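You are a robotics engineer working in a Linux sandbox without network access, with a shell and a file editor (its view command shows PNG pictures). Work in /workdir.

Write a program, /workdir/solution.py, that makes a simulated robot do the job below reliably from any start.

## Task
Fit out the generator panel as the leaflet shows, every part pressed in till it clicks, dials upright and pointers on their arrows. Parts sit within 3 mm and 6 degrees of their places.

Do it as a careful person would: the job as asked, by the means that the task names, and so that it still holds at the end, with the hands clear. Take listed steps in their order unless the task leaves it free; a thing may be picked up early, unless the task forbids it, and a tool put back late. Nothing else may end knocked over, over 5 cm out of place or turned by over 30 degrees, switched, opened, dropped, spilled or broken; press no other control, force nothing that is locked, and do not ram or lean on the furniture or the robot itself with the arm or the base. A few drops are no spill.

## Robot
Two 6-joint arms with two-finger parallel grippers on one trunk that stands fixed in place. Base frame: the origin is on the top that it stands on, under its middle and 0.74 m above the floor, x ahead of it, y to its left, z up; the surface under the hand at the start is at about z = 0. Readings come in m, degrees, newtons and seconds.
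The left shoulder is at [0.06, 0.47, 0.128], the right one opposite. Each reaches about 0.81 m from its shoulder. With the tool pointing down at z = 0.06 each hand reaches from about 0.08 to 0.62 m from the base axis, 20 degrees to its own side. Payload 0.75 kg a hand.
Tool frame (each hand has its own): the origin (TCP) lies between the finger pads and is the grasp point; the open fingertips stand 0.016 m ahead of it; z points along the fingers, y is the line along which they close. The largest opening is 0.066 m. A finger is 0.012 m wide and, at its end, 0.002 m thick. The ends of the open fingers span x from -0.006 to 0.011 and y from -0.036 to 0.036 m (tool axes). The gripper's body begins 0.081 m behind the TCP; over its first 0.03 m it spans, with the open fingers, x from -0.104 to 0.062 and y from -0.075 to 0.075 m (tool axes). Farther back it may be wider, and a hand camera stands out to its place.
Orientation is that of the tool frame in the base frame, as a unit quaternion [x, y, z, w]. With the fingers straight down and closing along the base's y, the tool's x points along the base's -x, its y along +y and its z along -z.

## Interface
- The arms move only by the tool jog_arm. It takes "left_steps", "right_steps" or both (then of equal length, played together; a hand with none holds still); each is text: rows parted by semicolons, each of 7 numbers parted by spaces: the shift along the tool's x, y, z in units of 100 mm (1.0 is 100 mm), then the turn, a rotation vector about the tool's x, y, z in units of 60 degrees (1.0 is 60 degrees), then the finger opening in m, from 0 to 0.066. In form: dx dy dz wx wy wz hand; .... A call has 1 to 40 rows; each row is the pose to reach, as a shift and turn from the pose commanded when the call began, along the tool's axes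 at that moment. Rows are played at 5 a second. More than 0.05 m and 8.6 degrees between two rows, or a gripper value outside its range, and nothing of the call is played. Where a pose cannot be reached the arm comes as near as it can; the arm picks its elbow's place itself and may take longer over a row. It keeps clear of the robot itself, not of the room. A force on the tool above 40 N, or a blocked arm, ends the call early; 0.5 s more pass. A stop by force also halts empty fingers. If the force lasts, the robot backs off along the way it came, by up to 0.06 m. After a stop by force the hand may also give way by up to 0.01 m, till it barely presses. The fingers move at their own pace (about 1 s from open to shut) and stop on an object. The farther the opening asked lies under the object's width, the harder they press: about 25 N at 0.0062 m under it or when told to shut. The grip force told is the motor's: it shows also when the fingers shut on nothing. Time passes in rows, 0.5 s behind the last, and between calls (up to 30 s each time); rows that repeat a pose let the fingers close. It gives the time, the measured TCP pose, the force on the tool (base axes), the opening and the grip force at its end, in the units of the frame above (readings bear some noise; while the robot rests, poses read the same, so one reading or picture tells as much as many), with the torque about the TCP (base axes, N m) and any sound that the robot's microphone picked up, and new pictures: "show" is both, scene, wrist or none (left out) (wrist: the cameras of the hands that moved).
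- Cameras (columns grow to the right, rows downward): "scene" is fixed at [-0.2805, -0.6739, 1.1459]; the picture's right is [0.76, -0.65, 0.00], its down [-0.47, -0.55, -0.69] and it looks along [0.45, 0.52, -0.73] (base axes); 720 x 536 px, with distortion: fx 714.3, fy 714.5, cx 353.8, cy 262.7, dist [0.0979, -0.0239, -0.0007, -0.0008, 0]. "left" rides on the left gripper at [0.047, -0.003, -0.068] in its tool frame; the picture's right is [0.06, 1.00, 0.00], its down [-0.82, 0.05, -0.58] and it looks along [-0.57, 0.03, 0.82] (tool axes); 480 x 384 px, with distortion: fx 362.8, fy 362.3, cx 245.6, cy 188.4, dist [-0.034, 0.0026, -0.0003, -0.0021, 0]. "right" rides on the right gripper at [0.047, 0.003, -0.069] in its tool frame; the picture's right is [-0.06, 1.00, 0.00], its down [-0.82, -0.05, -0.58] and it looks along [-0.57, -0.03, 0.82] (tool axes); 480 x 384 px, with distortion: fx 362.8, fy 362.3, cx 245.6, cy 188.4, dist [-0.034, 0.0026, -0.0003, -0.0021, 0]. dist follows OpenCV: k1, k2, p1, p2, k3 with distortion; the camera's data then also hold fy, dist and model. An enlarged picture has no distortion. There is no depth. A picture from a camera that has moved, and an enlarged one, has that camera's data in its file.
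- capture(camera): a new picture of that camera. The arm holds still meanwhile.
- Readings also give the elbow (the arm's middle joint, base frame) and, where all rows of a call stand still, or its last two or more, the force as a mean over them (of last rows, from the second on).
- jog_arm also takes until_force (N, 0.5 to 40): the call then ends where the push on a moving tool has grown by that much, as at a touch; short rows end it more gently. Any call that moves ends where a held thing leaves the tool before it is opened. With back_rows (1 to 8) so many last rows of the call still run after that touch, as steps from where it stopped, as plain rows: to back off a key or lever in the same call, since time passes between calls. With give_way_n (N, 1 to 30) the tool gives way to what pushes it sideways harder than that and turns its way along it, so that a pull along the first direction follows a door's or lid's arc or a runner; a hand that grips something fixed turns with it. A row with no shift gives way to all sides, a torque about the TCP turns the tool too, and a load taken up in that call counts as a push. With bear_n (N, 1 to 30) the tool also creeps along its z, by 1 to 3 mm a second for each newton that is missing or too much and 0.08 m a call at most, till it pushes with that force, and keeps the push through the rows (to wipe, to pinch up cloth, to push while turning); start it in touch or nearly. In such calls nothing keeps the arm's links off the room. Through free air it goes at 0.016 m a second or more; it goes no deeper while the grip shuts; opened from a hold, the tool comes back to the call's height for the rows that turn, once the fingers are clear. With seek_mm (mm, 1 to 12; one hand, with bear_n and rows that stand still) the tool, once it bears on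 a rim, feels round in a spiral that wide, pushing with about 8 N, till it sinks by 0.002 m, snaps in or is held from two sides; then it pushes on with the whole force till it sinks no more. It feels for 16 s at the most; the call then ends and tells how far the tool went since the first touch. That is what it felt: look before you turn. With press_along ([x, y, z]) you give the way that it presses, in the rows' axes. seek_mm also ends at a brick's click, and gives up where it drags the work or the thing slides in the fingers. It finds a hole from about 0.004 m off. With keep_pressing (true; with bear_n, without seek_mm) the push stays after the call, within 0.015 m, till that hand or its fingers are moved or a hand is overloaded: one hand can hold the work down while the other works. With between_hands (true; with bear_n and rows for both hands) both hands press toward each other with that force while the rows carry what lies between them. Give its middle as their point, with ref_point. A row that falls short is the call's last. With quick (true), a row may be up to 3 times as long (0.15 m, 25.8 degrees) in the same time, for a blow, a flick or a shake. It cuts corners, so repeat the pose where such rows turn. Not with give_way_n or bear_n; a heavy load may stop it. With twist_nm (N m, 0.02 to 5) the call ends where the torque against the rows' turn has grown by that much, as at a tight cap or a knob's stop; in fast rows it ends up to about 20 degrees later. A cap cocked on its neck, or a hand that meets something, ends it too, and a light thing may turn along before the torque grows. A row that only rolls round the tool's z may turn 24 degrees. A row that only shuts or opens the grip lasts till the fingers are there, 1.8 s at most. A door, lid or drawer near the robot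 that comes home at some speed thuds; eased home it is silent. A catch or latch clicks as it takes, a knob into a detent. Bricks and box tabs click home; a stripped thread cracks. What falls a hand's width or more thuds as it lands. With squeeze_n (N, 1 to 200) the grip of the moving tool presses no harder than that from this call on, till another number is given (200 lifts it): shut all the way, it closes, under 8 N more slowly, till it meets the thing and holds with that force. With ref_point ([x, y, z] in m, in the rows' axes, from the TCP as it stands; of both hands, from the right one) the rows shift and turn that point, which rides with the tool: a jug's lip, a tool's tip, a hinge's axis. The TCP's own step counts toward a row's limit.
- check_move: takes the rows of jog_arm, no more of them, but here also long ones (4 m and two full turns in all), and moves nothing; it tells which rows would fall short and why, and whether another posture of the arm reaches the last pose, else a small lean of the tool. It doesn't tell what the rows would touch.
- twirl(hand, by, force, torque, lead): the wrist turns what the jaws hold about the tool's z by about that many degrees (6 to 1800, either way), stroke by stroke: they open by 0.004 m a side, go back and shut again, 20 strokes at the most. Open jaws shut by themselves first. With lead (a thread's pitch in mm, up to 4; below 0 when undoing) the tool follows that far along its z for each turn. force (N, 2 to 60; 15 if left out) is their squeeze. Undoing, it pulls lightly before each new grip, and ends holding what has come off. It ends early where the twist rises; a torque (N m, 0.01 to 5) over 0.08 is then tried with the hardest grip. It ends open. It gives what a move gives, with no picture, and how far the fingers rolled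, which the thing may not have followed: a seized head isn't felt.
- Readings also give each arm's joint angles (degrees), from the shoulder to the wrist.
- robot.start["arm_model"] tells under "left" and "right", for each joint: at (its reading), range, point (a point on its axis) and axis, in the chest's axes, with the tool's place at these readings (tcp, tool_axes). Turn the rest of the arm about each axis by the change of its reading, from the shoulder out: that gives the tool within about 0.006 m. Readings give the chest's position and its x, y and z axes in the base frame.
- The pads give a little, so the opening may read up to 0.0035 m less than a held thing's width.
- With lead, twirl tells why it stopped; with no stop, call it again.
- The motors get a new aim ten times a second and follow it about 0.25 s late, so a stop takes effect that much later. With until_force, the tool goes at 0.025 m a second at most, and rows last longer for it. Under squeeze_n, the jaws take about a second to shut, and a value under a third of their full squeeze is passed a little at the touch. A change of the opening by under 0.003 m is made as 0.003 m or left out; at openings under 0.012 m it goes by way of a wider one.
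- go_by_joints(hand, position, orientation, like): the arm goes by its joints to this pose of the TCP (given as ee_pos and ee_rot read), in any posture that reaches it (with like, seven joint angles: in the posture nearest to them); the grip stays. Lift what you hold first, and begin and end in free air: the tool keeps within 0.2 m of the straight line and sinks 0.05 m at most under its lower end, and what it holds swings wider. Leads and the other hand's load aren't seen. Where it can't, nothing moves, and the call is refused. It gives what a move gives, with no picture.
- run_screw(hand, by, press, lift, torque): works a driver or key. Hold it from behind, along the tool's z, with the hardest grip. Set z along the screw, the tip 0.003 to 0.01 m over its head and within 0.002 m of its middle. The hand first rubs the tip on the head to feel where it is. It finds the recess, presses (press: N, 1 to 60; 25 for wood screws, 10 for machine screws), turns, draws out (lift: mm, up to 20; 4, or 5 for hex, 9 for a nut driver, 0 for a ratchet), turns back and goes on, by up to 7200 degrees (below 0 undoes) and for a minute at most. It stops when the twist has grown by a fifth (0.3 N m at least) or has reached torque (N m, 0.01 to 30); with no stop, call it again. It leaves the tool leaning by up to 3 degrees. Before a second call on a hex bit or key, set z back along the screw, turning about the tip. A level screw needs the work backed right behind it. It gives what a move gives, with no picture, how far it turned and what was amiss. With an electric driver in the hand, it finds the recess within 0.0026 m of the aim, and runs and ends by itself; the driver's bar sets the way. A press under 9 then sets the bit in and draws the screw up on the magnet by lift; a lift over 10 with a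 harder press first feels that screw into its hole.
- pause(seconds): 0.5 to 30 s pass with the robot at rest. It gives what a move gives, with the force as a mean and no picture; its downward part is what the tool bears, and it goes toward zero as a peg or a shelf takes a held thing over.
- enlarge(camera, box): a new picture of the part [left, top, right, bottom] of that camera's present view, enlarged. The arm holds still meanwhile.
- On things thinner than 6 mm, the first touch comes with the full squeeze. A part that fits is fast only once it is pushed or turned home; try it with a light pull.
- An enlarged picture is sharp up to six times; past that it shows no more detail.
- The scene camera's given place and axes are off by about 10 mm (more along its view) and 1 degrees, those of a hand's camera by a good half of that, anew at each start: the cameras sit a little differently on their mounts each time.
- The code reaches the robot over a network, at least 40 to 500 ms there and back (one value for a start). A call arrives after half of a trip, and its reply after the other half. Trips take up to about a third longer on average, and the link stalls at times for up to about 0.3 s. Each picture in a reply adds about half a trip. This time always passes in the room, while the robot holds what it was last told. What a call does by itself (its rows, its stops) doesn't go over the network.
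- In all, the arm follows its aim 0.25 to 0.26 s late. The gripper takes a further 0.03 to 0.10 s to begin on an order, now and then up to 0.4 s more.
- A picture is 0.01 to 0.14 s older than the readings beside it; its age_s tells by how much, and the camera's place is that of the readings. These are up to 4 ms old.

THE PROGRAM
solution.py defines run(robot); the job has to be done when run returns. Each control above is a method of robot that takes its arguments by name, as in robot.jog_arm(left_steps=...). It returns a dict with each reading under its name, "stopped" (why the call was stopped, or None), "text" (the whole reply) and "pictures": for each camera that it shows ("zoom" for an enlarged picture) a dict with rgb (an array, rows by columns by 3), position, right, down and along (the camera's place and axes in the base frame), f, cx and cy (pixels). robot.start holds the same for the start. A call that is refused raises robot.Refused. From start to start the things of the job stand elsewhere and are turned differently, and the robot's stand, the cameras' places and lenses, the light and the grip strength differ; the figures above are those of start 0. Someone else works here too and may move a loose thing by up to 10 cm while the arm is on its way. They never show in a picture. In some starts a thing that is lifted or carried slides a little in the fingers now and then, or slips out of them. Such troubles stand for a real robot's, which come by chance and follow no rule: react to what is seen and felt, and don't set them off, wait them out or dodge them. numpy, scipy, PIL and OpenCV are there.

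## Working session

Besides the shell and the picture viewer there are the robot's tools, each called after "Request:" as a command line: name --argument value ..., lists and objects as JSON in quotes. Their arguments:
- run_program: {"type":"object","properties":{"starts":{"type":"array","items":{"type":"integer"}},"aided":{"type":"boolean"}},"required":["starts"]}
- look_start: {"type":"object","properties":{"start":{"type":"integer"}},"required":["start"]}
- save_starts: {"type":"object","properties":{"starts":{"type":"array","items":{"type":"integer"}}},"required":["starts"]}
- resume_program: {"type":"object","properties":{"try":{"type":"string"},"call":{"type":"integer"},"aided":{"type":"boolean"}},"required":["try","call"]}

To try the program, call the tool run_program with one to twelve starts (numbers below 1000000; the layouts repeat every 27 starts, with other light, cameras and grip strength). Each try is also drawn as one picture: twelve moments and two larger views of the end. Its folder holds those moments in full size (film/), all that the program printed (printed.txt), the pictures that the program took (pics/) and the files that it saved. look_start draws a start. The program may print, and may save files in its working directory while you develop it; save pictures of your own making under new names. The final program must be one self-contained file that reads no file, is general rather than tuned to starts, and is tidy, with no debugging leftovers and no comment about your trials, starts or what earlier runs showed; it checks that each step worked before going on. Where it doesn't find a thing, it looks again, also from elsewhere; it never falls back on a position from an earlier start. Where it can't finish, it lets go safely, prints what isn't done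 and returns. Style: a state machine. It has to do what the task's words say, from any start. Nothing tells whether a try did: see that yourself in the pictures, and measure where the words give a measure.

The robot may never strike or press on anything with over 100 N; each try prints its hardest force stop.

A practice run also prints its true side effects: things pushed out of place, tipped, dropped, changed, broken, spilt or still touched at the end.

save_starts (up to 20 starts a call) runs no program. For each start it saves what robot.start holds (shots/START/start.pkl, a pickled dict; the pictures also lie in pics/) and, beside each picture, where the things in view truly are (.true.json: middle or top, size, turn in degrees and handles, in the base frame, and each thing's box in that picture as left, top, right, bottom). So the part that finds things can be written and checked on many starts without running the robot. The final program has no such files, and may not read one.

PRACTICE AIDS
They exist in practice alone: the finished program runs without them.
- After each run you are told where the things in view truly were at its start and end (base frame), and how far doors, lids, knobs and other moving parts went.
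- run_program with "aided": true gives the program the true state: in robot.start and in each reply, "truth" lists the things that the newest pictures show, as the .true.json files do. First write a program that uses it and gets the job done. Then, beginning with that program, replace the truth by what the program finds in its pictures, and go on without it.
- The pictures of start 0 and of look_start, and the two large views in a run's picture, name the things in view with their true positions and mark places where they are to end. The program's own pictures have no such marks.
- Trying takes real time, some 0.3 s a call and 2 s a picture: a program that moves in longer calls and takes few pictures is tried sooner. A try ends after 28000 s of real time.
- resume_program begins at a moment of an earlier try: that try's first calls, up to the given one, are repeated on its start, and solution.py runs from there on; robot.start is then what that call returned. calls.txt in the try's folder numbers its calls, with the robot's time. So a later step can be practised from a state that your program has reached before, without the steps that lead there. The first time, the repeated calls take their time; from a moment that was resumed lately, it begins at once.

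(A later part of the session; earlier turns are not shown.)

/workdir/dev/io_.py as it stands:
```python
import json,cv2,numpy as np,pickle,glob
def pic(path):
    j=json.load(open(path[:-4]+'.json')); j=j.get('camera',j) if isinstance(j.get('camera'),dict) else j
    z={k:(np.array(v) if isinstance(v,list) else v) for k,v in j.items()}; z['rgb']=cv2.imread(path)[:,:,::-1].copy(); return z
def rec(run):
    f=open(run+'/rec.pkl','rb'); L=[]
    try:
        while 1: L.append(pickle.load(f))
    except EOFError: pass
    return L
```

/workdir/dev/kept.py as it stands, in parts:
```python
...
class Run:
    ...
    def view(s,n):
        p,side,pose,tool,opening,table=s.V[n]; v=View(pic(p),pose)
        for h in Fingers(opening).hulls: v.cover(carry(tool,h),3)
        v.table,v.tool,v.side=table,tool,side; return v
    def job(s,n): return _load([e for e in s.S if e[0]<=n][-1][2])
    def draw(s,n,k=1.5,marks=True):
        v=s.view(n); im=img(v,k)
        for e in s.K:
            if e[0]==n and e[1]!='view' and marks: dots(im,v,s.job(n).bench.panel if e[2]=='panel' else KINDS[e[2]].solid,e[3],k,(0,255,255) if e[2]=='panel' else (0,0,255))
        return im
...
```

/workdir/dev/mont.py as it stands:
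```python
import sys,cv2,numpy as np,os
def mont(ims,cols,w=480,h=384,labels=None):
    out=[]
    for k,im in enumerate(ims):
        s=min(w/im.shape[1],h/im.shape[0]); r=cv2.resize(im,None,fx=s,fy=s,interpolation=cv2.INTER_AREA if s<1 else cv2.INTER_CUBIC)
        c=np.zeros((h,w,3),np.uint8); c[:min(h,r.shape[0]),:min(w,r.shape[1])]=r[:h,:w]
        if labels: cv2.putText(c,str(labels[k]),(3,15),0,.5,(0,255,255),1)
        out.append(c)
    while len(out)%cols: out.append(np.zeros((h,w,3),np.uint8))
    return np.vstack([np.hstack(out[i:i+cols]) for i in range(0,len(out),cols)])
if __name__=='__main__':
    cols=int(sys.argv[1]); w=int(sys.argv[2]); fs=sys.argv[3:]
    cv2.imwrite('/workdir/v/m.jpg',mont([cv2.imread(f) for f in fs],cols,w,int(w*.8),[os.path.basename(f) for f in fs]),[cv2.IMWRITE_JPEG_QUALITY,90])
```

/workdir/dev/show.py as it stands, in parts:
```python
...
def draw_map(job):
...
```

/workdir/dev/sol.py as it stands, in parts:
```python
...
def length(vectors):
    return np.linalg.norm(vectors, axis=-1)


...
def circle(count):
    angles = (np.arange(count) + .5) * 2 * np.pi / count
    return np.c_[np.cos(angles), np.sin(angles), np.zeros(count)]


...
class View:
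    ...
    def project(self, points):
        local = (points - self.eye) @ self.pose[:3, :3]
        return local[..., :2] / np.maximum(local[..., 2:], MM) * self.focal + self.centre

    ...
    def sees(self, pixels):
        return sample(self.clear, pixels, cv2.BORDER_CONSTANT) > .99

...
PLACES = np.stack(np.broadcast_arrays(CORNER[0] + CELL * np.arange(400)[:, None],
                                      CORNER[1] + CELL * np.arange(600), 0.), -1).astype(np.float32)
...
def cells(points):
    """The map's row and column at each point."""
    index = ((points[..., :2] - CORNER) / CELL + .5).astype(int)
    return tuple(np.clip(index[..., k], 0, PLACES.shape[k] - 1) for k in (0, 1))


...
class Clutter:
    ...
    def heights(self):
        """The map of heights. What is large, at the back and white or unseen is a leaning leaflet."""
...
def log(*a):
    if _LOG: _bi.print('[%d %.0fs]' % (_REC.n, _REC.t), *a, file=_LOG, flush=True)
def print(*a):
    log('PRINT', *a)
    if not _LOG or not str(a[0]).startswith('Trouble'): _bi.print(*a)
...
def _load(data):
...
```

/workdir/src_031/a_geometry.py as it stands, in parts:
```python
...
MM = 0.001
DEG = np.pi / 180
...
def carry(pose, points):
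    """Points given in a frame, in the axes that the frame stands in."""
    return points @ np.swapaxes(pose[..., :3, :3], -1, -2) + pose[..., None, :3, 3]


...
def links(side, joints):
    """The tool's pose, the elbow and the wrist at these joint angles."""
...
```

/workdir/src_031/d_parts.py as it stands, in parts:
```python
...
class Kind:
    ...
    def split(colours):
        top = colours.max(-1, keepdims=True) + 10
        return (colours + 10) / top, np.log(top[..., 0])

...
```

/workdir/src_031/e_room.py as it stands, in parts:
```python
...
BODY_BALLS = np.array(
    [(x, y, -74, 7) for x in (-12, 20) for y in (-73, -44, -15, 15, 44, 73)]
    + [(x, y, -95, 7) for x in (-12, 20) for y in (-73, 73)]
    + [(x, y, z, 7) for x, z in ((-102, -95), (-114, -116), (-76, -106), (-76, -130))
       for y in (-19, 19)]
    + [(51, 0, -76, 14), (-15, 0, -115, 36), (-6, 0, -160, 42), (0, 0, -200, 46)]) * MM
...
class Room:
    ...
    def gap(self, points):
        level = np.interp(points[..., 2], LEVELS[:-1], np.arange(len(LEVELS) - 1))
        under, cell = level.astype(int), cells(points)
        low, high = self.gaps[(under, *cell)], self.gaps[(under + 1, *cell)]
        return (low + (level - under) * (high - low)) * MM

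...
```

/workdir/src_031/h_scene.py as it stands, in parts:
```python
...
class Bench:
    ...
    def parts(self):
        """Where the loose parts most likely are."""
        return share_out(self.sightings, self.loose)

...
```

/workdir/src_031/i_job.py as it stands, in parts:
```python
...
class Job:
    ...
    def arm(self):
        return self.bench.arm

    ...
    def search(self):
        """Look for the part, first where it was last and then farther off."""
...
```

View /workdir/runs/031_start2/film/06_638s.png

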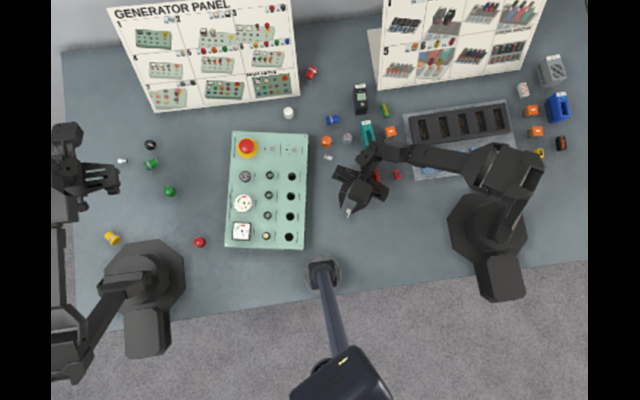

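```bash
cd /workdir/dev && cat > t_stop.py <<'E'
from kept import *
from show import draw_map
run='/workdir/runs/031_start2'; R=Run(run); job=_load([e for e in R.S if e[0]==396][0][2]); b=job.bench; arm=b.arms['right']
print(arm.tool, arm.joints/DEG)
tool,elbow,wrist=links('right',arm.joints)
room=b.room()
c=carry(tool,BODY_BALLS[:,:3]); print(np.c_[c/MM,(room.gap(c)-BODY_BALLS[:,3])/MM].round()); print(elbow,wrist)
for p in b.parts(): print(p.kind.name,(p.middle/MM).round(),round(p.score,2))
im=draw_map(job)
ims=[cv2.resize(im,(720,576))]+[R.draw(n,1.5) for n in (391,401,408)]
cv2.imwrite('/workdir/v/m.jpg',mont(ims,2,720,576,['map',391,401,408]))
E
python3 t_stop.py
```

```text
Traceback (most recent call last):
  File "/workdir/dev/t_stop.py", line 3, in <module>
    run='/workdir/runs/031_start2'; R=Run(run); job=_load([e for e in R.S if e[0]==396][0][2]); b=job.bench; arm=b.arms['right']
                                                    ^^^^^
NameError: name '_load' is not defined. Did you mean: 'float'?
```

View /workdir/v/m.jpg

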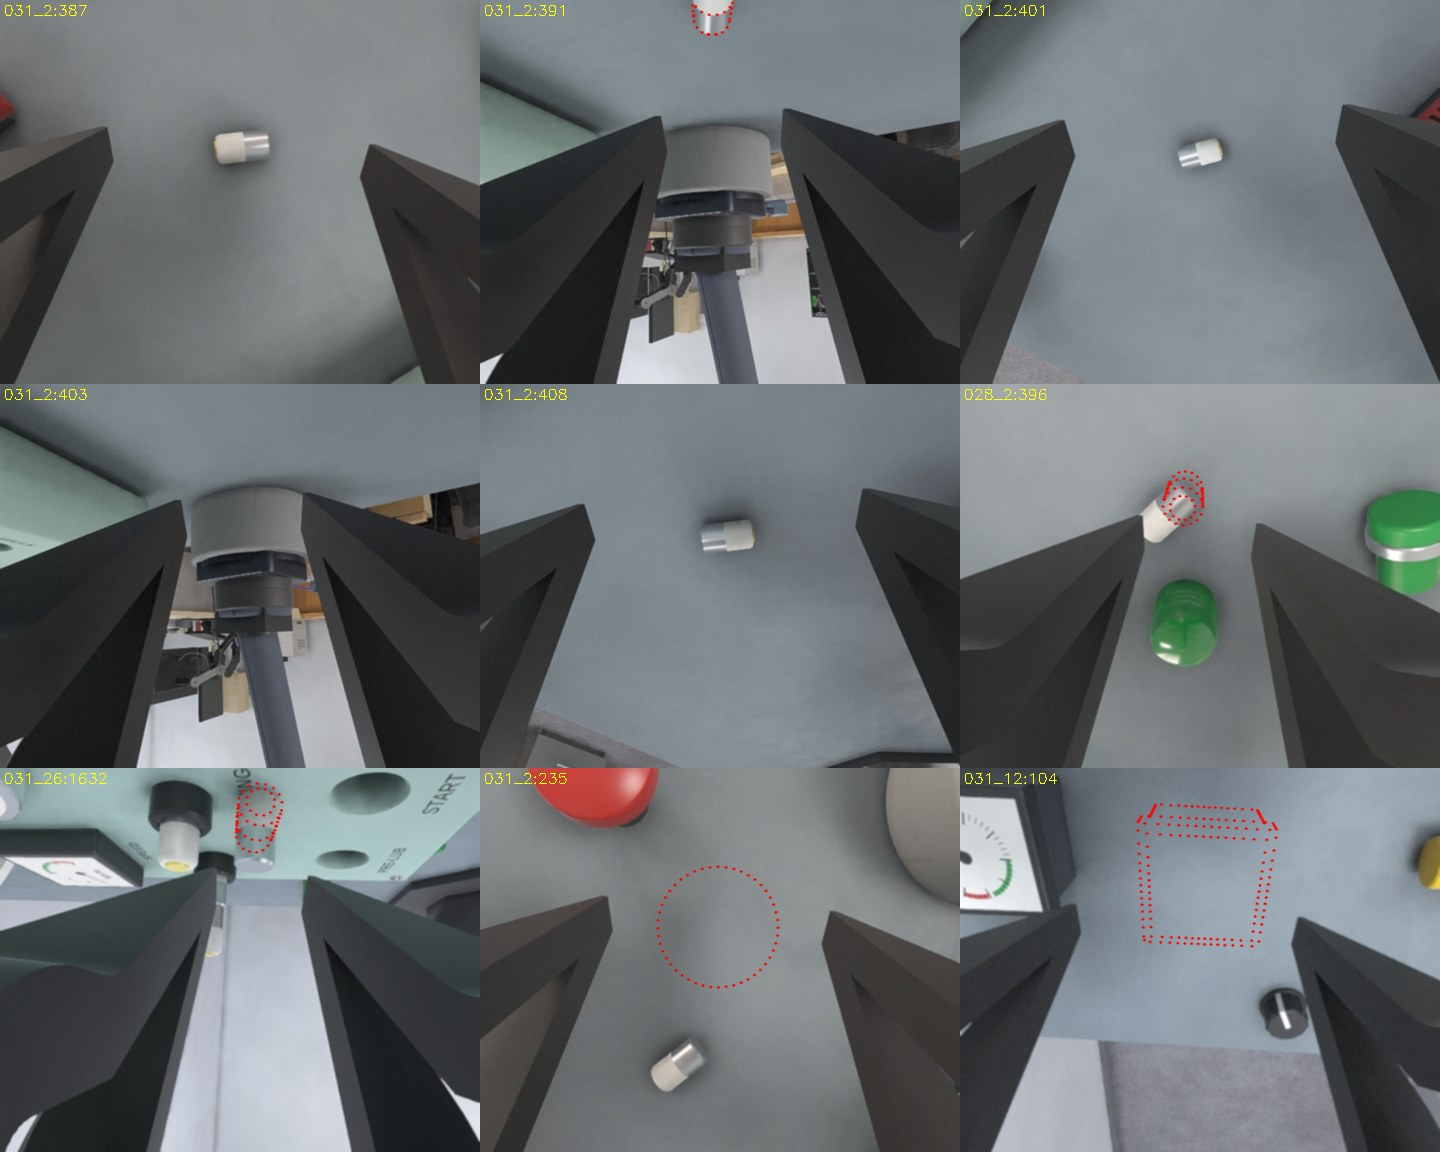

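```bash
cd /workdir/dev && sed -i 's/^from show import draw_map/from show import draw_map; from sol import _load/' t_stop.py && python3 t_stop.py
```

```text
[[ 0.61 -0.53 -0.58  0.17]
 [-0.34 -0.84  0.42 -0.09]
 [-0.71 -0.06 -0.7   0.04]
 [ 0.    0.    0.    1.  ]] [  52.19   19.23  114.58   53.74   62.46 -130.06]
[[ 246.  -59.  109.   63.]
 [ 231.  -83.  107.   63.]
 [ 215. -108.  105.   60.]
 [ 199. -133.  104.   44.]
 [ 184. -157.  102.   41.]
 [ 168. -182.  101.   50.]
 [ 266.  -69.   86.   63.]
 [ 250.  -94.   84.   63.]
 [ 235. -118.   83.   42.]
 [ 219. -144.   81.   19.]
 [ 203. -168.   79.   14.]
 [ 188. -193.   78.   28.]
 [ 258.  -67.  123.   63.]
 [ 180. -190.  115.   48.]
 [ 278.  -78.  101.   63.]
 [ 200. -201.   92.   21.]
 [ 174.  -82.  185.   63.]
 [ 154. -114.  182.   63.]
 [ 179.  -87.  208.   63.]
 [ 159. -119.  206.   63.]
 [ 197.  -96.  174.   63.]
 [ 176. -128.  172.   63.]
 [ 211. -106.  190.   63.]
 [ 190. -138.  188.   63.]
 [ 247. -142.   61.    9.]
 [ 229. -136.  135.   28.]
 [ 261. -158.  160.   28.]
 [ 288. -177.  184.   24.]]
[ 0.16 -0.35  0.39] [ 0.29 -0.18  0.18]
bulb [325. -62.   6.] 0.34
bulb [389. 505.   6.] 0.29
bulb [160. -96.   6.] 0.25
white lens [472.  34.  14.] 0.48
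green lens [286. 389.  14.] 0.59
orange lens [373. -64.  14.] 0.44
red lens [133. 320.  15.] 0.5
blue button [434. -92.  14.] 0.37
green button [366. 432.  14.] 0.52
red button [582. -47.  14.] 0.31
yellow button [178. 546.  14.] 0.4
black knob [424. 431.   9.] 0.6
grey knob [ 377. -126.    9.] 0.37
```

View /workdir/v/m.jpg

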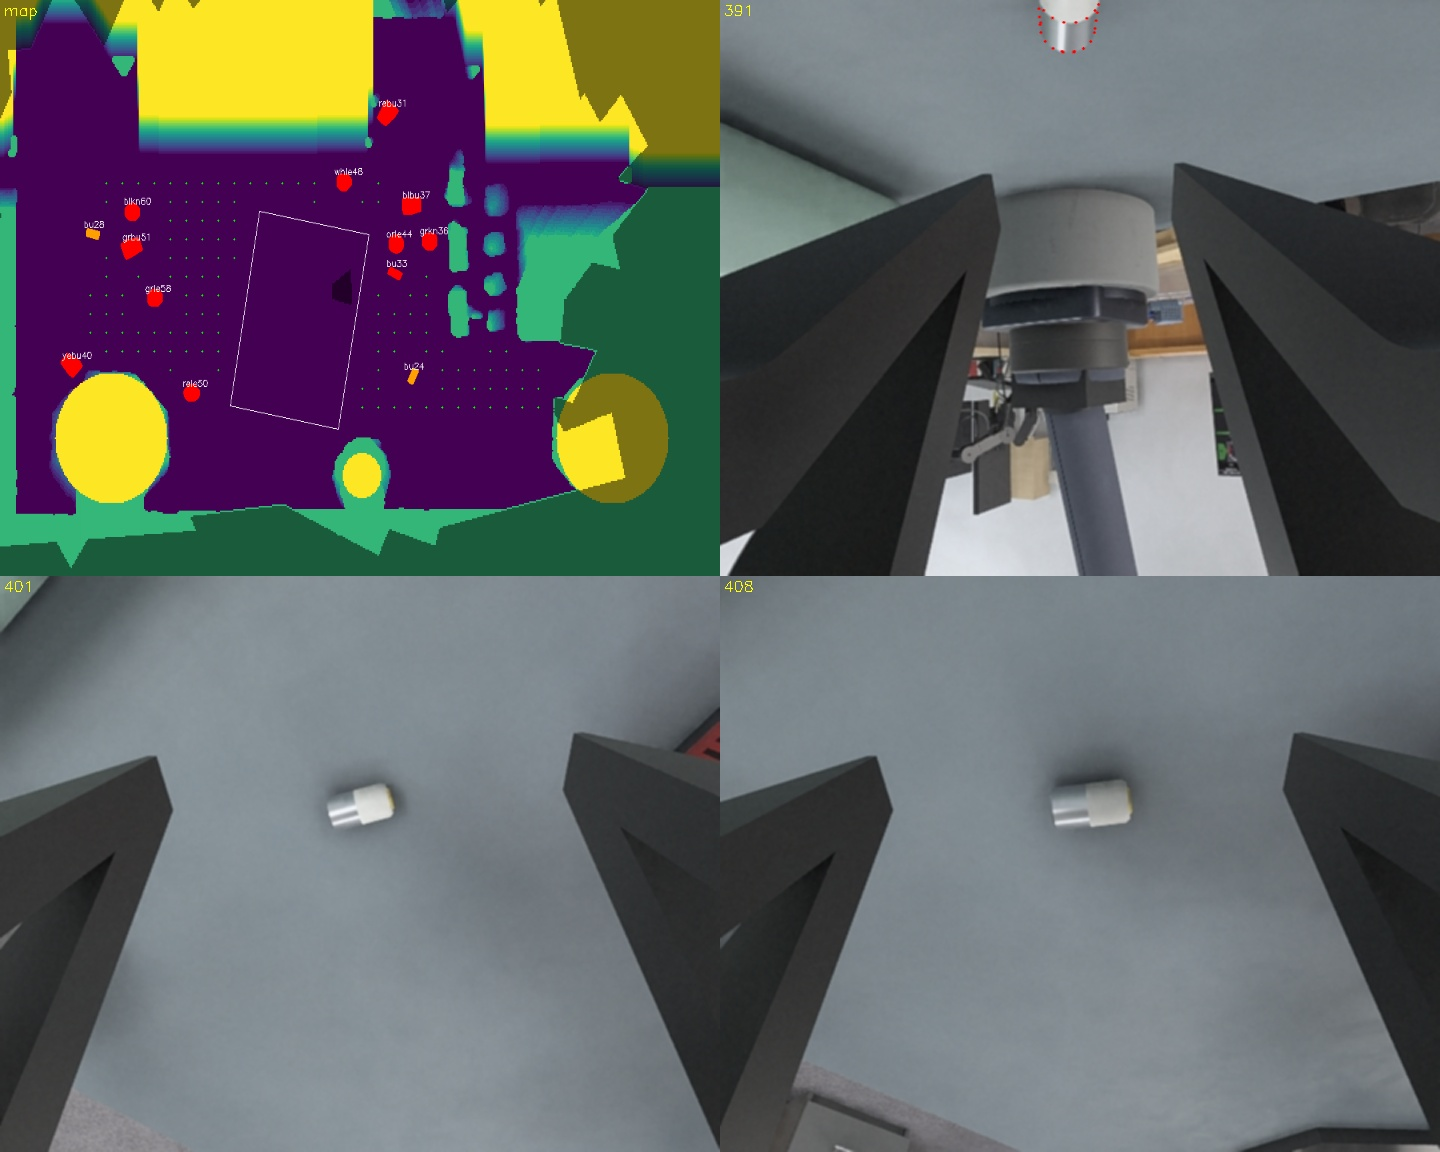

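```bash
cd /workdir/dev && cat > t_stop2.py <<'E'
from kept import *
from sol import _load
run='/workdir/runs/031_start2'; R=Run(run); L=rec(run)
for k in (392,393,394,395): r=L[k][2]; print(k,r['right_ft_force'],r['right_moment'])
job=_load([e for e in R.S if e[0]==396][0][2]); b=job.bench; arm=b.arms['right']
h=b.clutter.heights(); i,j=cells(np.array([.24,-.16,0])); np.set_printoptions(linewidth=250)
print((PLACES[i,j-14:j+15:1,1]/MM).round().astype(int))
for a in range(i+16,i-17,-2): print(int(PLACES[a,j,0]/MM),(h[a,j-14:j+15]/MM).round().astype(int))
P=np.array([.24,-.165,.04]); c=[]
for n in R.V:
    if n>395: break
    v=R.view(n); p=v.project(P)
    if v.sees(p) and 60<p[0]<420 and 50<p[1]<330: c.append((length(v.eye-P),n))
c=[n for _,n in sorted(c)[:6]]; ims=[]
for n in c:
    v=R.view(n); im=R.draw(n,1.5,False)
    pts=PLACES[(h>.02)&(length(PLACES[...,:2]-P[:2])<.06)].astype(float); hs=h[(h>.02)&(length(PLACES[...,:2]-P[:2])<.06)]
    for q in v.project(pts[::3]): cv2.circle(im,tuple((q*1.5).astype(int)),1,(0,255,255),-1)
    ims.append(im)
cv2.imwrite('/workdir/v/m.jpg',mont(ims,3,600,480,c))
E
python3 t_stop2.py
```

```text
392 [4.3, 3.9, 6.6] [-0.31, -0.06, 0.36]
393 [6.1, 6.0, 20.6] [-1.22, -1.1, 0.49]
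394 [-0.9, 2.3, 39.1] [-2.35, -2.4, 0.73]
395 [-0.1, -1.0, 3.9] [-0.59, -0.69, 0.16]
[-195 -192 -190 -187 -185 -182 -180 -177 -175 -172 -170 -168 -165 -162 -160 -157 -155 -152 -150 -147 -145 -142 -140 -138 -135 -132 -130 -127 -125]
280 [72 80 80 80 80 80 80 80 80 80 80 80 80 80  0  0  0  0  0  0  0  0  0  0  0  0  0  0  0]
275 [80 80 80 80 80 80 80 80 80 80 80 80 80 80  0  0  0  0  0  0  0  0  0  0  0  0  0  0  0]
270 [80 80 80 80 80 80 80 80 80 80 80 80 80 80  0  0  0  0  0  0  0  0  0  0  0  0  0  0  0]
264 [80 80 80 80 80 80 80 80 80 80 80 80 80 64  0  0  0  0  0  0  0  0  0  0  0  0  0  0  0]
259 [80 80 80 80 80 80 80 80 80 80 80 80 80  0  0  0  0  0  0  0  0  0  0  0  0  0  0  0  0]
254 [80 80 80 80 80 80 80 80 80 80 80 80  0  0  0  0  0  0  0  0  0  0  0  0  0  0  0  0  0]
249 [80 80 80 80 80 80 80 80 80 80 80 80  0  0  0  0  0  0  0  0  0  0  0  0  0  0  0  0  0]
245 [80 80 80 80 80 80 80 80 80 80 80 80  0  0  0  0  0  0  0  0  0  0  0  0  0  0  0  0  0]
239 [80 80 80 80 80 80 80 80 80 80 80 80  0  0  0  0  0  0  0  0  0  0  0  0  0  0  0  0  0]
234 [80 80 80 80 80 80 80 80 80 80 80 80  0  0  0  0  0  0  0  0  0  0  0  0  0  0  0  0  0]
230 [80 80 80 80 80 80 80 80 80 80 80 80  0  0  0  0  0  0  0  0  0  0  0  0  0  0  0  0  0]
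224 [72 80 80 80 80 80 80 80 80 80  0  0  0  0  0  0  0  0  0  0  0  0  0  0  0  0  0  0  0]
219 [0 0 0 0 0 0 0 0 0 0 0 0 0 0 0 0 0 0 0 0 0 0 0 0 0 0 0 0 0]
215 [0 0 0 0 0 0 0 0 0 0 0 0 0 0 0 0 0 0 0 0 0 0 0 0 0 0 0 0 0]
209 [0 0 0 0 0 0 0 0 0 0 0 0 0 0 0 0 0 0 0 0 0 0 0 0 0 0 0 0 0]
204 [0 0 0 0 0 0 0 0 0 0 0 0 0 0 0 0 0 0 0 0 0 0 0 0 0 0 0 0 0]
200 [0 0 0 0 0 0 0 0 0 0 0 0 0 0 0 0 0 0 0 0 0 0 0 0 0 0 0 0 0]
```

View /workdir/v/m.jpg

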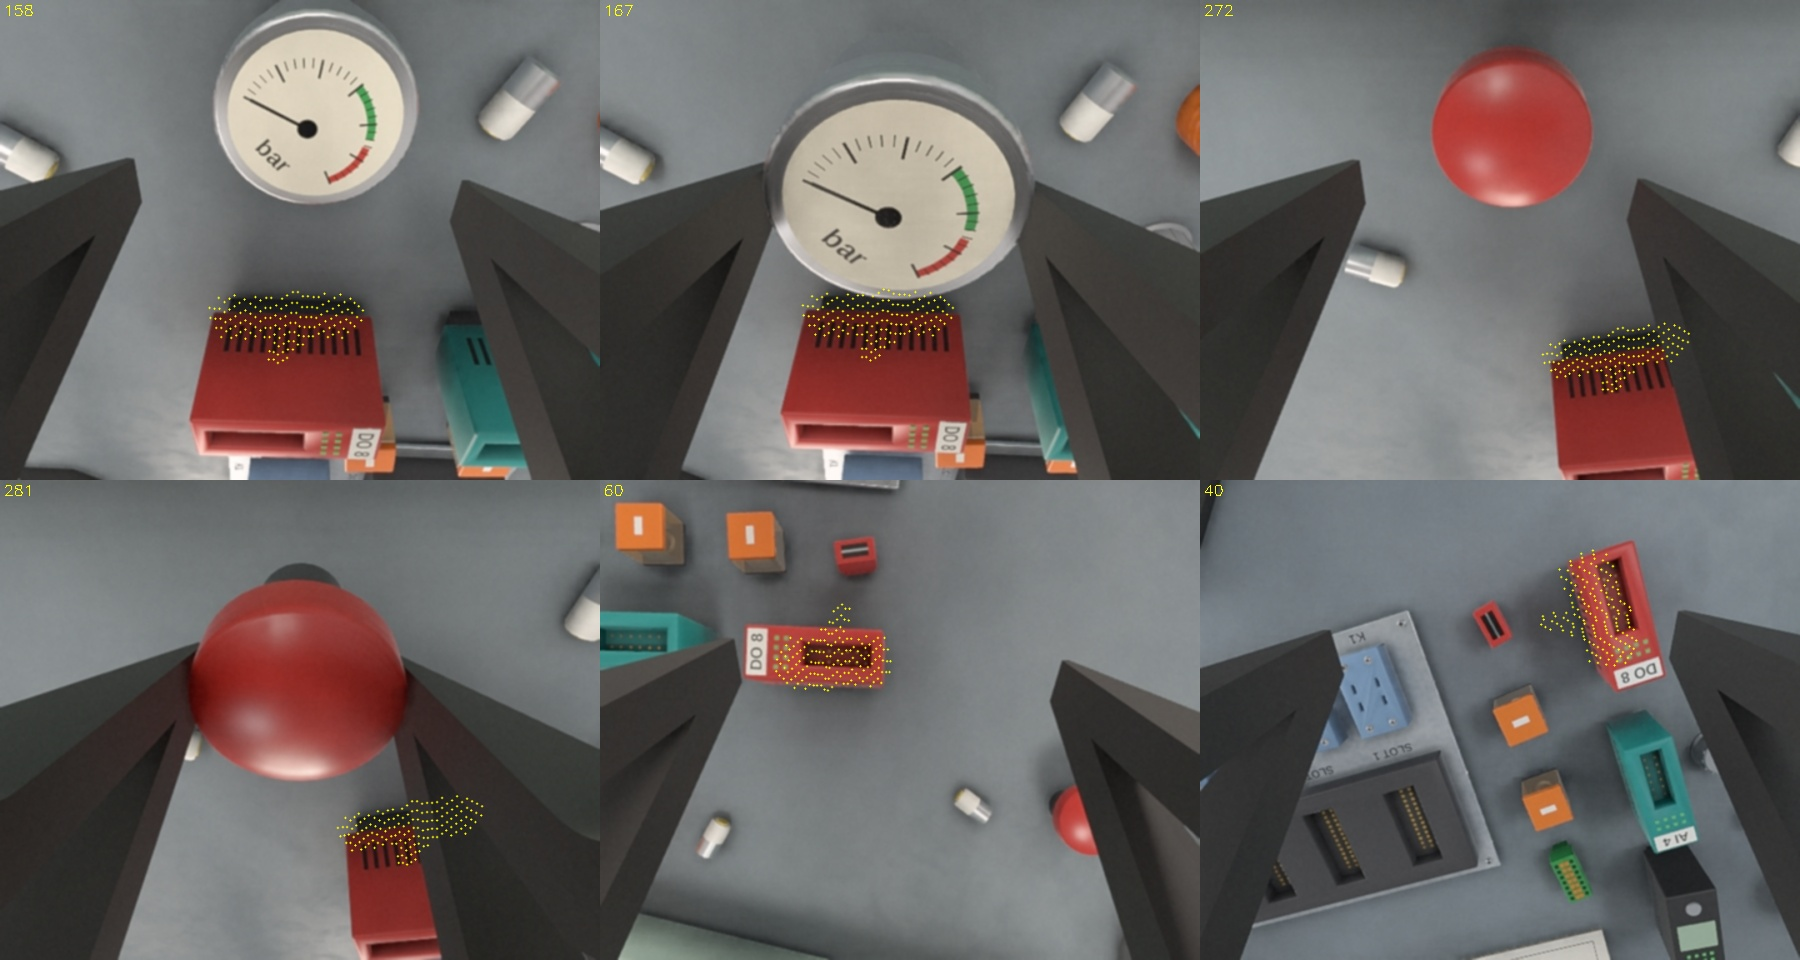

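```bash
cd /workdir && ls pics v | head -60; cat dev/x_side.py | head -40; cat dev/t_hand.py | head -30; cat dev/t_plan.py
```

```text
pics:

v:
det0.jpg
det10.jpg
det22.jpg
det24.jpg
det3.jpg
dist.png
leaf.jpg
m.jpg
m.png
m1.jpg
m2.jpg
map.jpg
panel.png
sheet0.jpg
sheet12.jpg
sheet18.jpg
sheet24.jpg
sheet6.jpg
def run(robot):
    arm,panel,room=setup(robot); out=[]
    h=np.maximum(mounts(),board_heights(.5,0,.4,-.05)); h=np.maximum(h,board_heights(.5,0,-.25,-1)); stamp(h,carry(panel.pose,panel.corners)+(0,0,.015)); h[(PLACES[...,1]<-.2)&(h<.07)]=.07; room=Room(np.maximum(h,.035))
    for side,things in (('left',dict(buzzer=(.2735,.3543),lens=(.2963,.446),knob=(.34,.378),bulb=(.329,.282),button=(.402,.501))),('right',dict(button=(.413,-.027),knob=(.622,-.168)))):
        arm=robot.arms[side]
        for name,xy in things.items():
            c=np.r_[xy,S[name].height/2-.002 if name not in('bulb','button') else .008]; used=[]
            for leans,d in (((-32,-40),.25),((-25,-32,-40),.23),((0,),.19),((30,),.17)):
                J,C=arm.viewpoints(room,[c],d,leans)
                if not len(J): continue
                gain=-arm.effort(J)*.1+C[:,2,2]*2+(np.min([length(C[:,:3,2]-u) for u in used],0)*2 if used else 0); i=gain.argmax(); used.append(C[i,:3,2])
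                try: arm.follow(route(room,side,arm.joints,J[i],.066,NO)[1:])
                except Trouble as e: log(e); continue
                z=arm.picture(); v=View(z,arm.tool@arm.mount); w=(S[name].radius+.014)*363/d; p=np.clip(v.project(c),(w*1.25,w),(480-w*1.25,384-w))
                z=arm.picture([p[0]-w*1.25,p[1]-w,p[0]+w*1.25,p[1]+w]); out.append((name,side,c,arm.tool,arm.tool@arm.mount,z))
        arm.follow(route(room,side,arm.joints,joints_for(side,frame(SHOULDER[side]+(.2,0,.11),tool_axes(0.)))[0],.066,NO)[1:])
    pickle.dump(out,open('side.pkl','wb'))
import sys; sys.path[:0]=['src','dev']
from g_plan import *
from io_ import *; from mont import mont
R='runs/005_start12/'; L=pickle.load(open(R+'log.pkl','rb'))
T=[frame(e['left_ee_pos'],Rotation.from_quat(e['left_ee_rot']).as_matrix()) for e in L]
S=3; ims=[]
def ortho(name,tool,ax,tip,op):
    z=pic(R+'pics/'+name); v=View(z,camera_pose(z))
    u,w=np.meshgrid(np.arange(-130*S,110*S)/S,np.arange(30*S,-230*S,-1)/S); P=np.zeros(u.shape+(3,)); P[...,ax]=u*MM; P[...,2]=w*MM
    t0=carry(tool,np.array([3.7*MM*(ax==0),0,16*MM]))[0]; sh=np.array(tip)-v.project(t0); print(name,v.project(t0),sh)
    tool=v.shifted(tool,t0,sh)
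    im=sample(v.rgb,v.project(carry(tool,P.reshape(-1,3)).reshape(P.shape))); im=np.clip((im[...,::-1]/255)**.6*255,0,255).astype('u1').copy()
    f=FINGER_BALLS+(0,op/2,0,0)
    for b in np.vstack([BODY_BALLS,f,f*(1,-1,1,1)])/MM: cv2.circle(im,(int((b[ax]+130)*S),int((30-b[2])*S)),int(b[3]*S),(0,0,255),1)
    for k in range(-220,30,20): cv2.putText(im,str(k),(0,(30-k)*S+4),0,.4,(255,0,0)); cv2.line(im,(35,(30-k)*S),(45,(30-k)*S),(255,0,0))
    for k in range(-120,110,20): cv2.putText(im,str(k),((k+130)*S-12,12),0,.4,(255,0,0)); cv2.line(im,((k+130)*S,14),((k+130)*S,24),(255,0,0))
    ims.append(im)
for k,t in enumerate(T): print(k,t[:3,3].round(3),t[:3,0].round(2),L[k]['left_opening'],list(L[k]['pictures']))
k=float(480/380)
ortho('009_right.png',T[4],0,(203*k,(381-304)*k),0)
ortho('013_right.png',T[-2],1,(199*k,(682-608)*k),L[-2]['left_opening'])
cv2.imwrite('v/m.jpg',np.hstack(ims))
from sur import *
import time,collections
cnt=collections.Counter(); t0=time.time(); n=0; LEAF=pickle.load(open('dev/leaf.pkl','rb'))
def arms_for(rng):
    A={}
    for s in SHOULDER: a=A[s]=Arm.__new__(Arm); a.side=s; a.errors=rng.normal(size=ERROR_DOUBT.shape)*ERROR_DOUBT
    return A
for st in [int(a) for a in sys.argv[1:]] or range(27):
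    p=json.load(open(f'shots/{st}/pics/000_scene.true.json'))['things'][0]; P=Panel(); P.pose=frame((*p['centre'][:2],PANEL_TOP),turn(2,p['yaw']*DEG))
    x,y=PLACES[...,0],PLACES[...,1]; B=LEAF[st]; yaw=bearing(B[:3,1])-np.pi/2; q=(PLACES-B[:3,3])@turn(2,yaw)
    base=np.maximum(mounts(),np.clip((q[...,0]+.006)*1.95,0,.275)*(abs(q[...,1])<.218)); base=np.maximum(base,np.clip((x-.51)*1.95,0,.275)*(y<-.34)); stamp(base,carry(P.pose,P.corners))
    rng=np.random.default_rng(st); L=[Sighting(k,k.resting(c*(1,1,0),turn(2,yaw+(np.pi if k is not BULB else 0)*(tilt>0))@turn(1,tilt)),1) for k,c,yaw,tilt in truth(st)]
    wall=(abs(y+.27)<.02)&(x>.25)&(x<.54)
    for s in L: wall&=length(PLACES[...,:2]-s.middle[:2])>s.kind.solid.radius+.035
    base[wall]=.075; A=arms_for(rng)
    hull=cv2.convexHull(np.float32([s.middle[:2] for s in L]+[s[:2] for s in SHOULDER.values()])); out=[]
    for k,xy in KIT:
        seat=P.pose@frame((*np.array(xy)*MM,k.seat)); c=[s for s in L if s.kind.name==k.name]
        if not c:
            if k.face: 
                h=base.copy(); [stamp(h,b) for b in P.bodies()]; pl=Planner(A,Room(h),k,P,seat,np.zeros((0,3)),lambda n:np.zeros(n)); m=sum(v[0]<9 for v in pl.onward.values())
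                if m<50: out.append('%s:%d holds'%(k.name[:7],m))
            P.standing.append((k.solid,inverse(P.pose)@seat)); continue
        s=c[0]; L.remove(s); h=base.copy()
        for b in P.bodies()+[o.outline for o in L]: stamp(h,b)
        room=Room(h); spots=PLACES[::12,::12].reshape(-1,3).astype(float); spots=spots[room.gap(spots)>k.solid.radius+.022]; spots=spots[[cv2.pointPolygonTest(hull,q[:2].tolist(),True)>0.02 for q in spots]]
        pose=s.pose; txt=''
        try:
            for leg in range(6):
                g=Planner(A,room,k,P,seat,spots,lambda n:np.zeros(n)).first_leg(pose); n+=1; ln=np.arctan2(-g.grasp[2,0],-g.grasp[2,2])/DEG
                gap=room.clearance(g.side,joints_for(g.side,g.grasp),min(.066,g.width+g.spare)); txt+=' %s%+.0f%s%s%s'%(g.side[0],ln,'E' if g.width!=k.width else '','R%.0f'%(np.arcsin(g.grasp[2,1])/DEG) if abs(g.grasp[2,1])>.05 else '','(%.0f)'%(gap/MM) if gap<.005 else '')
                if g.landing.spot is None: break
                Ax=g.landing.axes@g.grasp[:3,:3].T@pose[:3,:3]; Ax=Rotation.align_vectors([g.landing.axis],[Ax[:,2]])[0].as_matrix()@Ax; pose=k.resting(g.landing.spot,Ax)
            cnt[leg+1]+=1; cnt['E']+='E' in txt; cnt['R']+='R' in txt
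            if leg>(k.tilts[0]>0)+1 or '(' in txt or 'R' in txt or abs(ln)>20: out.append(k.name[:7]+':'+txt)
        except Trouble as e: out.append('!!'+str(e)+txt+str((s.middle/MM).astype(int))); cnt['fail']+=1
        P.standing.append((k.solid,inverse(P.pose)@seat))
    print(st,len(spots),' | '.join(out),flush=True)
print(cnt,(time.time()-t0)/n)
```

```bash
cd /workdir && ls runs/005_start12/pics && python3 dev/t_hand.py | tail -3
```

```text
000_left.json
000_left.png
000_right.json
000_right.png
000_scene.json
000_scene.png
002_left.json
002_left.png
006_right.json
006_right.png
007_right.json
007_right.png
007_scene.json
007_scene.png
008_left.json
008_left.png
009_right.json
009_right.png
010_zoom.json
010_zoom.png
011_left.json
011_left.png
013_right.json
013_right.png
014_left.json
014_left.png
016_right.json
016_right.png
8 [0.3   0.149 0.219] [-0.01  1.    0.01] 0.013 ['left']
009_right.png [251.65000661 101.29040671] [ 4.77104603 -4.02724881]
013_right.png [247.72031387 100.09723653] [ 3.64810719 -6.62355232]
```

View /workdir/v/m.jpg

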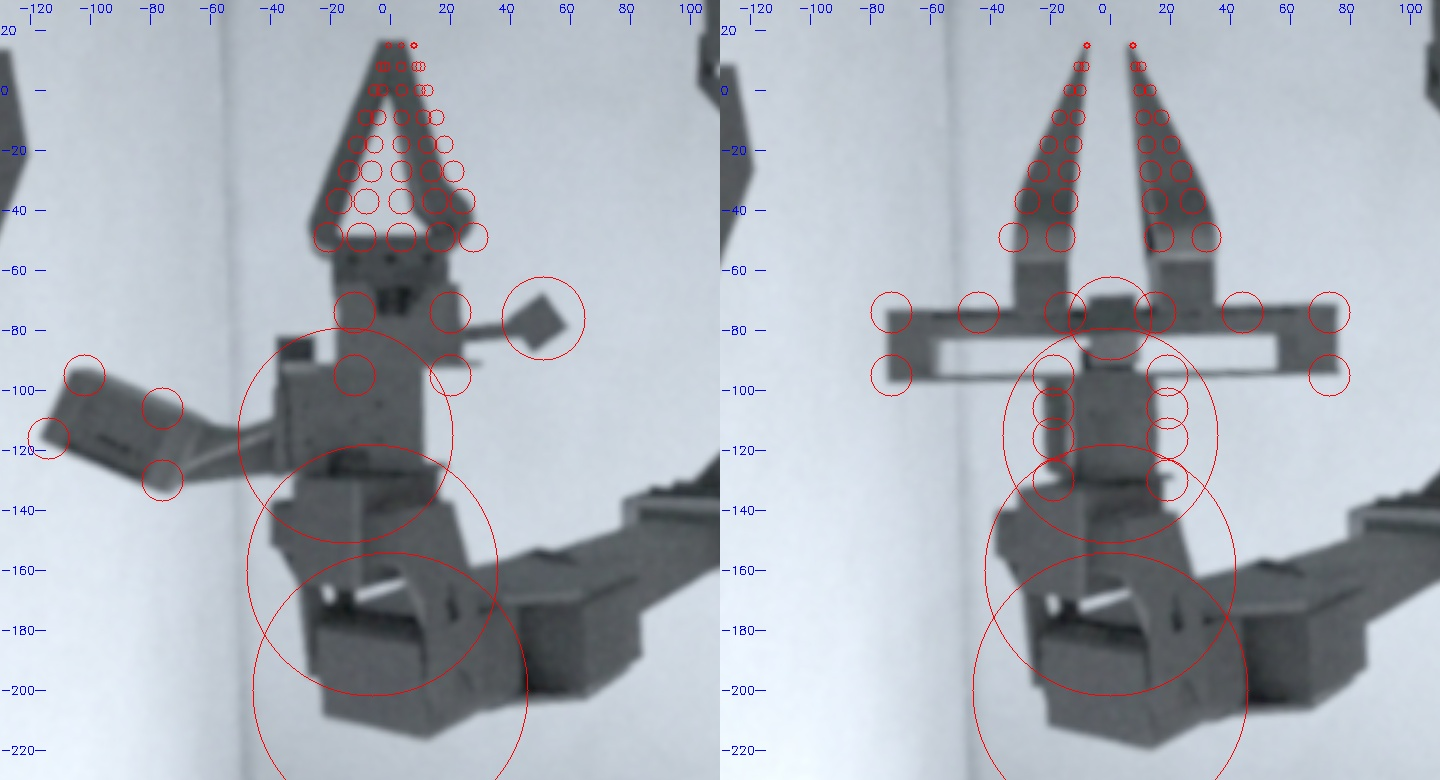

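```bash
cd /workdir && python3 dev/ins.py '^[^:]*(knob|gauge)' runs/031_start* | cut -c1-330; python3 - <<'E'
import glob,re,collections,numpy as np
D=collections.defaultdict(list)
for f in glob.glob('/workdir/runs/03[01]_start*/log.txt'):
    k=None
    for l in open(f):
        m=re.search(r'== press (.*) cpu',l)
        if m: k=m.group(1).split()[-1]
        m=re.search(r'lowered (\S+)',l)
        if m: low=float(m.group(1))
        m=re.search(r'pressed (\w+)',l)
        if m: D[k].append((low,m.group(1)=='True'))
for k,v in D.items():
    a=np.array(v); print(k,len(a),np.quantile(a[:,0],[0,.1,.5,.9,1]).round(1),'clicked %.2f'%a[:,1].mean(), np.sort(a[a[:,1]==0,0]))
E
```

```text
031_12@145 oil gauge: |R 30 |L 10 |I@186 f.80/-1.0 f.81/-0.0 M(1.4,0.3) d6.9 f.81/-0.0 e6.6(0.7,0.1) l1.3 B12(-0.0,0.1,-0.3) B18(-0.7,0.3,-1.6) P!0.0 v!.59/.80(-0.3,0.0,-1.3,0)
031_12@1012 black knob: |L -10 |I@1027 f.83/3.0 f.81/-0.5 d1.3 S1.2 f.82/0.5 e1.2(0.8,2.0) f.81/0.5 d1.5 S1.5 h.83(-0.5,-0.4,-3) f.81/2.0 e1.0(-0.1,1.5) f.83/-0.5 d1.4 S1.4 f.84/0.5 e0.6(1.1,3.1) f.84/-0.5 d4.9 S6.2 f.84/-0.0 e5.5(0.0,-0.0) l2.4 B12(-0.3,-0.0,-1.1) P!1.5 v!.83/.74(0.1,0.0,2.4,-0)
031_12@1081 grey knob: |L 10 |I@1097 f.79/2.0 f.79/-1.5 d5.7 f.82/1.5 p.63(-0.4,-0.5) e5.7(-0.6,0.3) a1.7 l1.3 B12(-0.2,-0.2,-2.9) P!-1.4 v!.76/.74(-0.7,-0.3,-0.4,-0)
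031_14@144 oil gauge: |L -45 |L -0 |I@183 f.81/-0.5 f.82/0.0 d4.2 S5.2 h.83(3.9,-0.3,8) f.80/0.0 e5.3(-0.1,0.2) t7.9 f.56/0.0 d1.1 S7.8 f.58/0.0 e7.9(0.3,-0.4) l0.9 B12(-0.2,-0.1,-0.4) B18(-0.2,-0.1,-0.6) P0.7 v.51/.81(0.3,0.1,-0.2,0) B12(-0.1,0.1,-0.2) B18(-0.3,0.4,-1.1) PUSH! v!.59/.84(-0.1,0.2,-1.5,0)
031_14@1085 black knob: |L -0 <<the black knob does not show where it was>> RECOVER@1092 |R 5 |I@1114 f.81/-2.0 f.83/0.5 d2.8 S10.8 f.79/-0.5 e9.8(0.5,0.0) l2.7 B12(-0.2,0.0,0.0) B18(-0.2,-0.8,-1.3) P!1.5 v!.86/.84(0.1,-0.0,1.8,2)
031_14@1134 grey knob: |L -0 |I@1151 f.84/1.0 f.80/-0.0 M(-0.3,-1.4) d1.4 S7.2 f.80/0.5 e8.3(0.6,-0.2) l1.4 B12(-0.1,-0.1,-1.4) P!-0.0 v!.68/.81(0.0,-0.1,0.8,-2)
031_2@129 oil gauge: |R -20 |L -5 |I@167 f.84/0.0 f.84/0.0 M(-0.6,1.2) d3.4 S4.4 h.70(-6.7,0.5,-12) f.83/0.0 e6.2(2.9,-3.0) t11.7 f.84/0.5 d4.6 S8.1 f.86/-0.5 e8.4(0.3,-0.3) l1.3 B12(-0.2,-0.0,-1.2) B18(-0.4,-0.0,-2.1) P!-0.7 v!.64/.85(-0.1,-0.3,-0.6,-0)
031_2@1049 black knob: |L -0 |I@1062 f.88/2.0 f.87/2.0 d0.7 S0.6 h.77(-0.7,-0.3,-4) f.87/-2.5 e1.3(1.3,-1.9) t3.4 f.86/0.0 d1.8 S9.5 h.80(-1.5,-0.4,-7) f.89/-4.0 e9.6(-1.0,-0.6) t7.0 f.88/0.5 d1.8 S9.1 h.74(-1.1,-0.5,-5) f.91/-2.5 e8.8(-0.5,-0.6) t5.5 f.90/-2.0 d3.0 S8.9 f.91/0.0 e8.8(-0.4,-0.2) l2.0 B12(-0.5,0.1,-1.6) P!0.7 v!.
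031_2@1115 grey knob: |R 15 |I@1131 f.76/3.5 f.76/-2.0 M(-0.1,-2.3) d1.8 S9.5 f.78/-0.5 e9.0(0.5,0.2) l2.4 B12(-0.1,0.1,-0.1) B18(-0.3,-0.4,-1.6) P!1.0 v!.76/.85(-0.2,0.3,-1.3,-0)
031_23@137 oil gauge: |R 10 |L -30 |I@177 f.80/0.0 f.78/0.5 d6.8 f.79/0.0 e6.5(0.1,-0.2) l1.3 B12(0.1,-0.4,-0.3) B18(-0.1,-0.0,-0.3) P1.5 v.36/.87(0.9,0.1,0.6,1) B12(0.1,0.1,-0.0) B18(-0.1,0.3,-0.4) PUSH! v!.55/.78(-0.0,0.1,-1.1,1)
031_23@1002 black knob: |L -0 |I@1017 f.95/-0.0 f.95/-0.5 d3.1 S8.4 f.94/-0.0 e8.0(-0.5,0.5) l1.3 B12(-0.1,-0.0,-0.6) B18(-0.6,0.3,-4.6) P!-3.1 v!.80/.76(-0.4,0.1,1.7,6)
031_23@1038 grey knob: |R -5 |I@1052 h.68(0.2,-0.3,0) f.82/0.5 f.83/-0.0 p.58(-0.3,0.3) d2.2 S7.5 h.55(0.1,-0.2,-1) f.82/-2.5 p.61(0.1,0.3) e6.9(-0.0,-0.4) a-2.5 l2.1 B12(-0.3,0.1,-0.5) P!1.5 v!.78/.78(0.3,-0.2,0.7,-3)
031_26@135 oil gauge: |R 15 |L 10 |I@174 f.85/0.5 f.85/0.0 d7.1 f.85/0.0 e7.5(-0.0,-0.6) l0.3 B12(-0.0,0.2,-0.3) B18(0.0,0.2,-1.6) P!-1.3 v!.55/.81(-0.1,0.1,-1.1,-0)
031_26@3102 black knob: |L 5 |I@3115 f.88/-1.0 f.90/2.5 d6.4 f.90/-2.0 e7.6(0.1,-0.0) a-1.8 l2.7 B12(-0.4,0.3,-1.5) P!1.4 v!.85/.76(-0.2,-0.3,1.4,-0)
031_26@3133 grey knob: |L -15 |I@3147 f.93/3.0 f.92/-0.0 d-1.7 S-1.9 f.92/0.5 e-2.2(2.2,0.9) f.92/0.5 p.74(-2.4,-0.1) d-1.5 S-1.4 f.89/-0.0 e-1.6(1.0,-1.0) f.90/0.5 d-1.5 S-1.4 f.88/1.5 e-1.5(2.2,1.1) f.88/-0.0 d-0.0 S9.3 f.88/-0.0 e9.7(-0.8,-1.9) l3.7 B12(0.0,0.2,-0.9) P!2.9 v!.50/.82(-0.1,0.8,0.8,-0)
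031_6@132 oil gauge: |L 20 |I@154 f.72/-0.0 f.73/-0.0 d3.2 S7.2 f.75/0.5 e8.7(0.9,-1.5) l0.4 B12(-0.0,0.2,-2.3) B18(0.0,0.8,-3.2) P!-2.8 v!.45/.87(-0.3,-0.2,-1.2,-0)
031_6@1019 black knob: |L -0 |I@1032 f.88/0.5 f.88/-0.0 d5.0 S5.9 f.90/-0.0 e5.9(-0.3,-0.5) l3.1 B12(0.3,0.1,-1.2) P!2.0 v!.84/.80(-0.2,-0.2,1.8,-1)
031_6@1051 grey knob: |R -10 |I@1065 f.76/1.5 f.75/-1.5 d3.0 S8.7 f.68/-1.0 p.57(0.0,0.0) e7.7(-0.3,-0.2) l3.3 B12(-0.2,-0.3,-1.9) P!1.3 v!.66/.82(0.1,-0.3,0.4,-4)
031_7@134 oil gauge: |R 10 |L 10 |I@172 f.90/-0.5 f.89/0.0 d5.4 h.77(-2.4,-0.9,-6) f.86/-0.5 e5.1(-1.3,1.1) t5.7 f.89/0.0 M(-1.5,0.9) d1.1 S2.4 h.78(-1.1,-0.5,-3) f.88/0.0 e2.2(2.0,0.5) t3.3 f.89/0.0 M(-0.7,1.0) d0.5 S7.4 f.89/0.0 e7.8(-1.1,0.8) l3.1 B12(-0.0,-0.1,-0.2) B18(-0.1,-0.1,-0.2) P2.9 v.51/.87(-0.1,0.1,-0.4,0) B12(-0.1
031_7@1020 black knob: |L -0 |I@1033 f.93/-0.5 f.93/-0.0 d2.0 S5.8 f.93/0.0 e4.9(-0.6,-0.3) l2.8 B12(-0.3,0.2,-1.0) P!1.8 v!.88/.78(-0.1,-0.1,1.8,-0)
031_7@1052 grey knob: |R -5 <<the grey knob does not show where it was>> RECOVER@1057 |R -10 |I@1074 f.79/-0.5 f.82/-0.5 p.59(-0.5,0.8) M(-0.2,1.2) d0.8 S9.6 f.80/-0.5 e10.0(0.7,-0.4) l2.7 B12(0.0,-0.0,-0.1) B18(-0.1,-0.5,-1.2) P!1.6 v!.71/.83(0.0,-0.3,0.1,-1)
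031_8@137 oil gauge: |R 30 h.83(-5.2,1.5,-6) |L 5 |I@184 h.85(0.2,4.9,1) f.86/-2.5 f.86/0.0 d7.4 f.86/0.0 e7.4(-0.2,0.3) l1.7 B12(-0.0,0.0,-0.7) B18(-0.1,0.4,-2.0) P!-0.4 v!.57/.84(-0.4,0.1,-0.5,0)
031_8@937 black knob: |L -0 |I@952 f.92/-0.5 f.92/-0.0 d0.6 S6.7 f.92/-0.5 e7.6(-0.2,0.5) l2.7 B12(-0.6,-0.0,-1.4) P!1.4 v!.81/.84(-0.3,0.1,1.5,2)
031_8@972 grey knob: |R -10 |I@987 f.87/-3.0 f.90/1.0 p.62(0.4,1.1) d2.0 S7.4 h.75(1.1,-0.8,8) f.86/3.0 p.58(0.1,1.1) e6.0(1.9,-0.4) t7.8 f.90/-0.5 p.58(-0.3,-0.9) M(-1.5,0.2) d1.7 S7.2 h.57(-0.4,0.7,2) f.83/1.5 p.58(0.2,-0.8) e8.8(-1.7,0.9) a1.6 l4.7 B12(0.2,-0.0,-0.5) B18(-0.0,-0.5,-4.3) P!0.5 v!.64/.75(-0.1,0.3,1.5,2)
meter 8 [0.6 0.6 1.  1.4 1.4] clicked 1.00 []
gauge 8 [0.3 0.4 1.3 2.1 3.1] clicked 0.62 [0.9 1.3 3.1]
buzzer 8 [0.4 0.5 1.  1.3 1.3] clicked 1.00 []
button 40 [-1.   0.   1.   1.9 10.4] clicked 0.95 [ 1.5 10.4]
bulb 34 [-0.4  0.1  1.   1.7  4.8] clicked 0.85 [-0.4  1.   1.2  2.2  4.8]
lens 30 [-0.2  0.1  0.8  1.2  2.5] clicked 1.00 []
knob 16 [1.3 1.4 2.7 3.5 4.7] clicked 1.00 []
```

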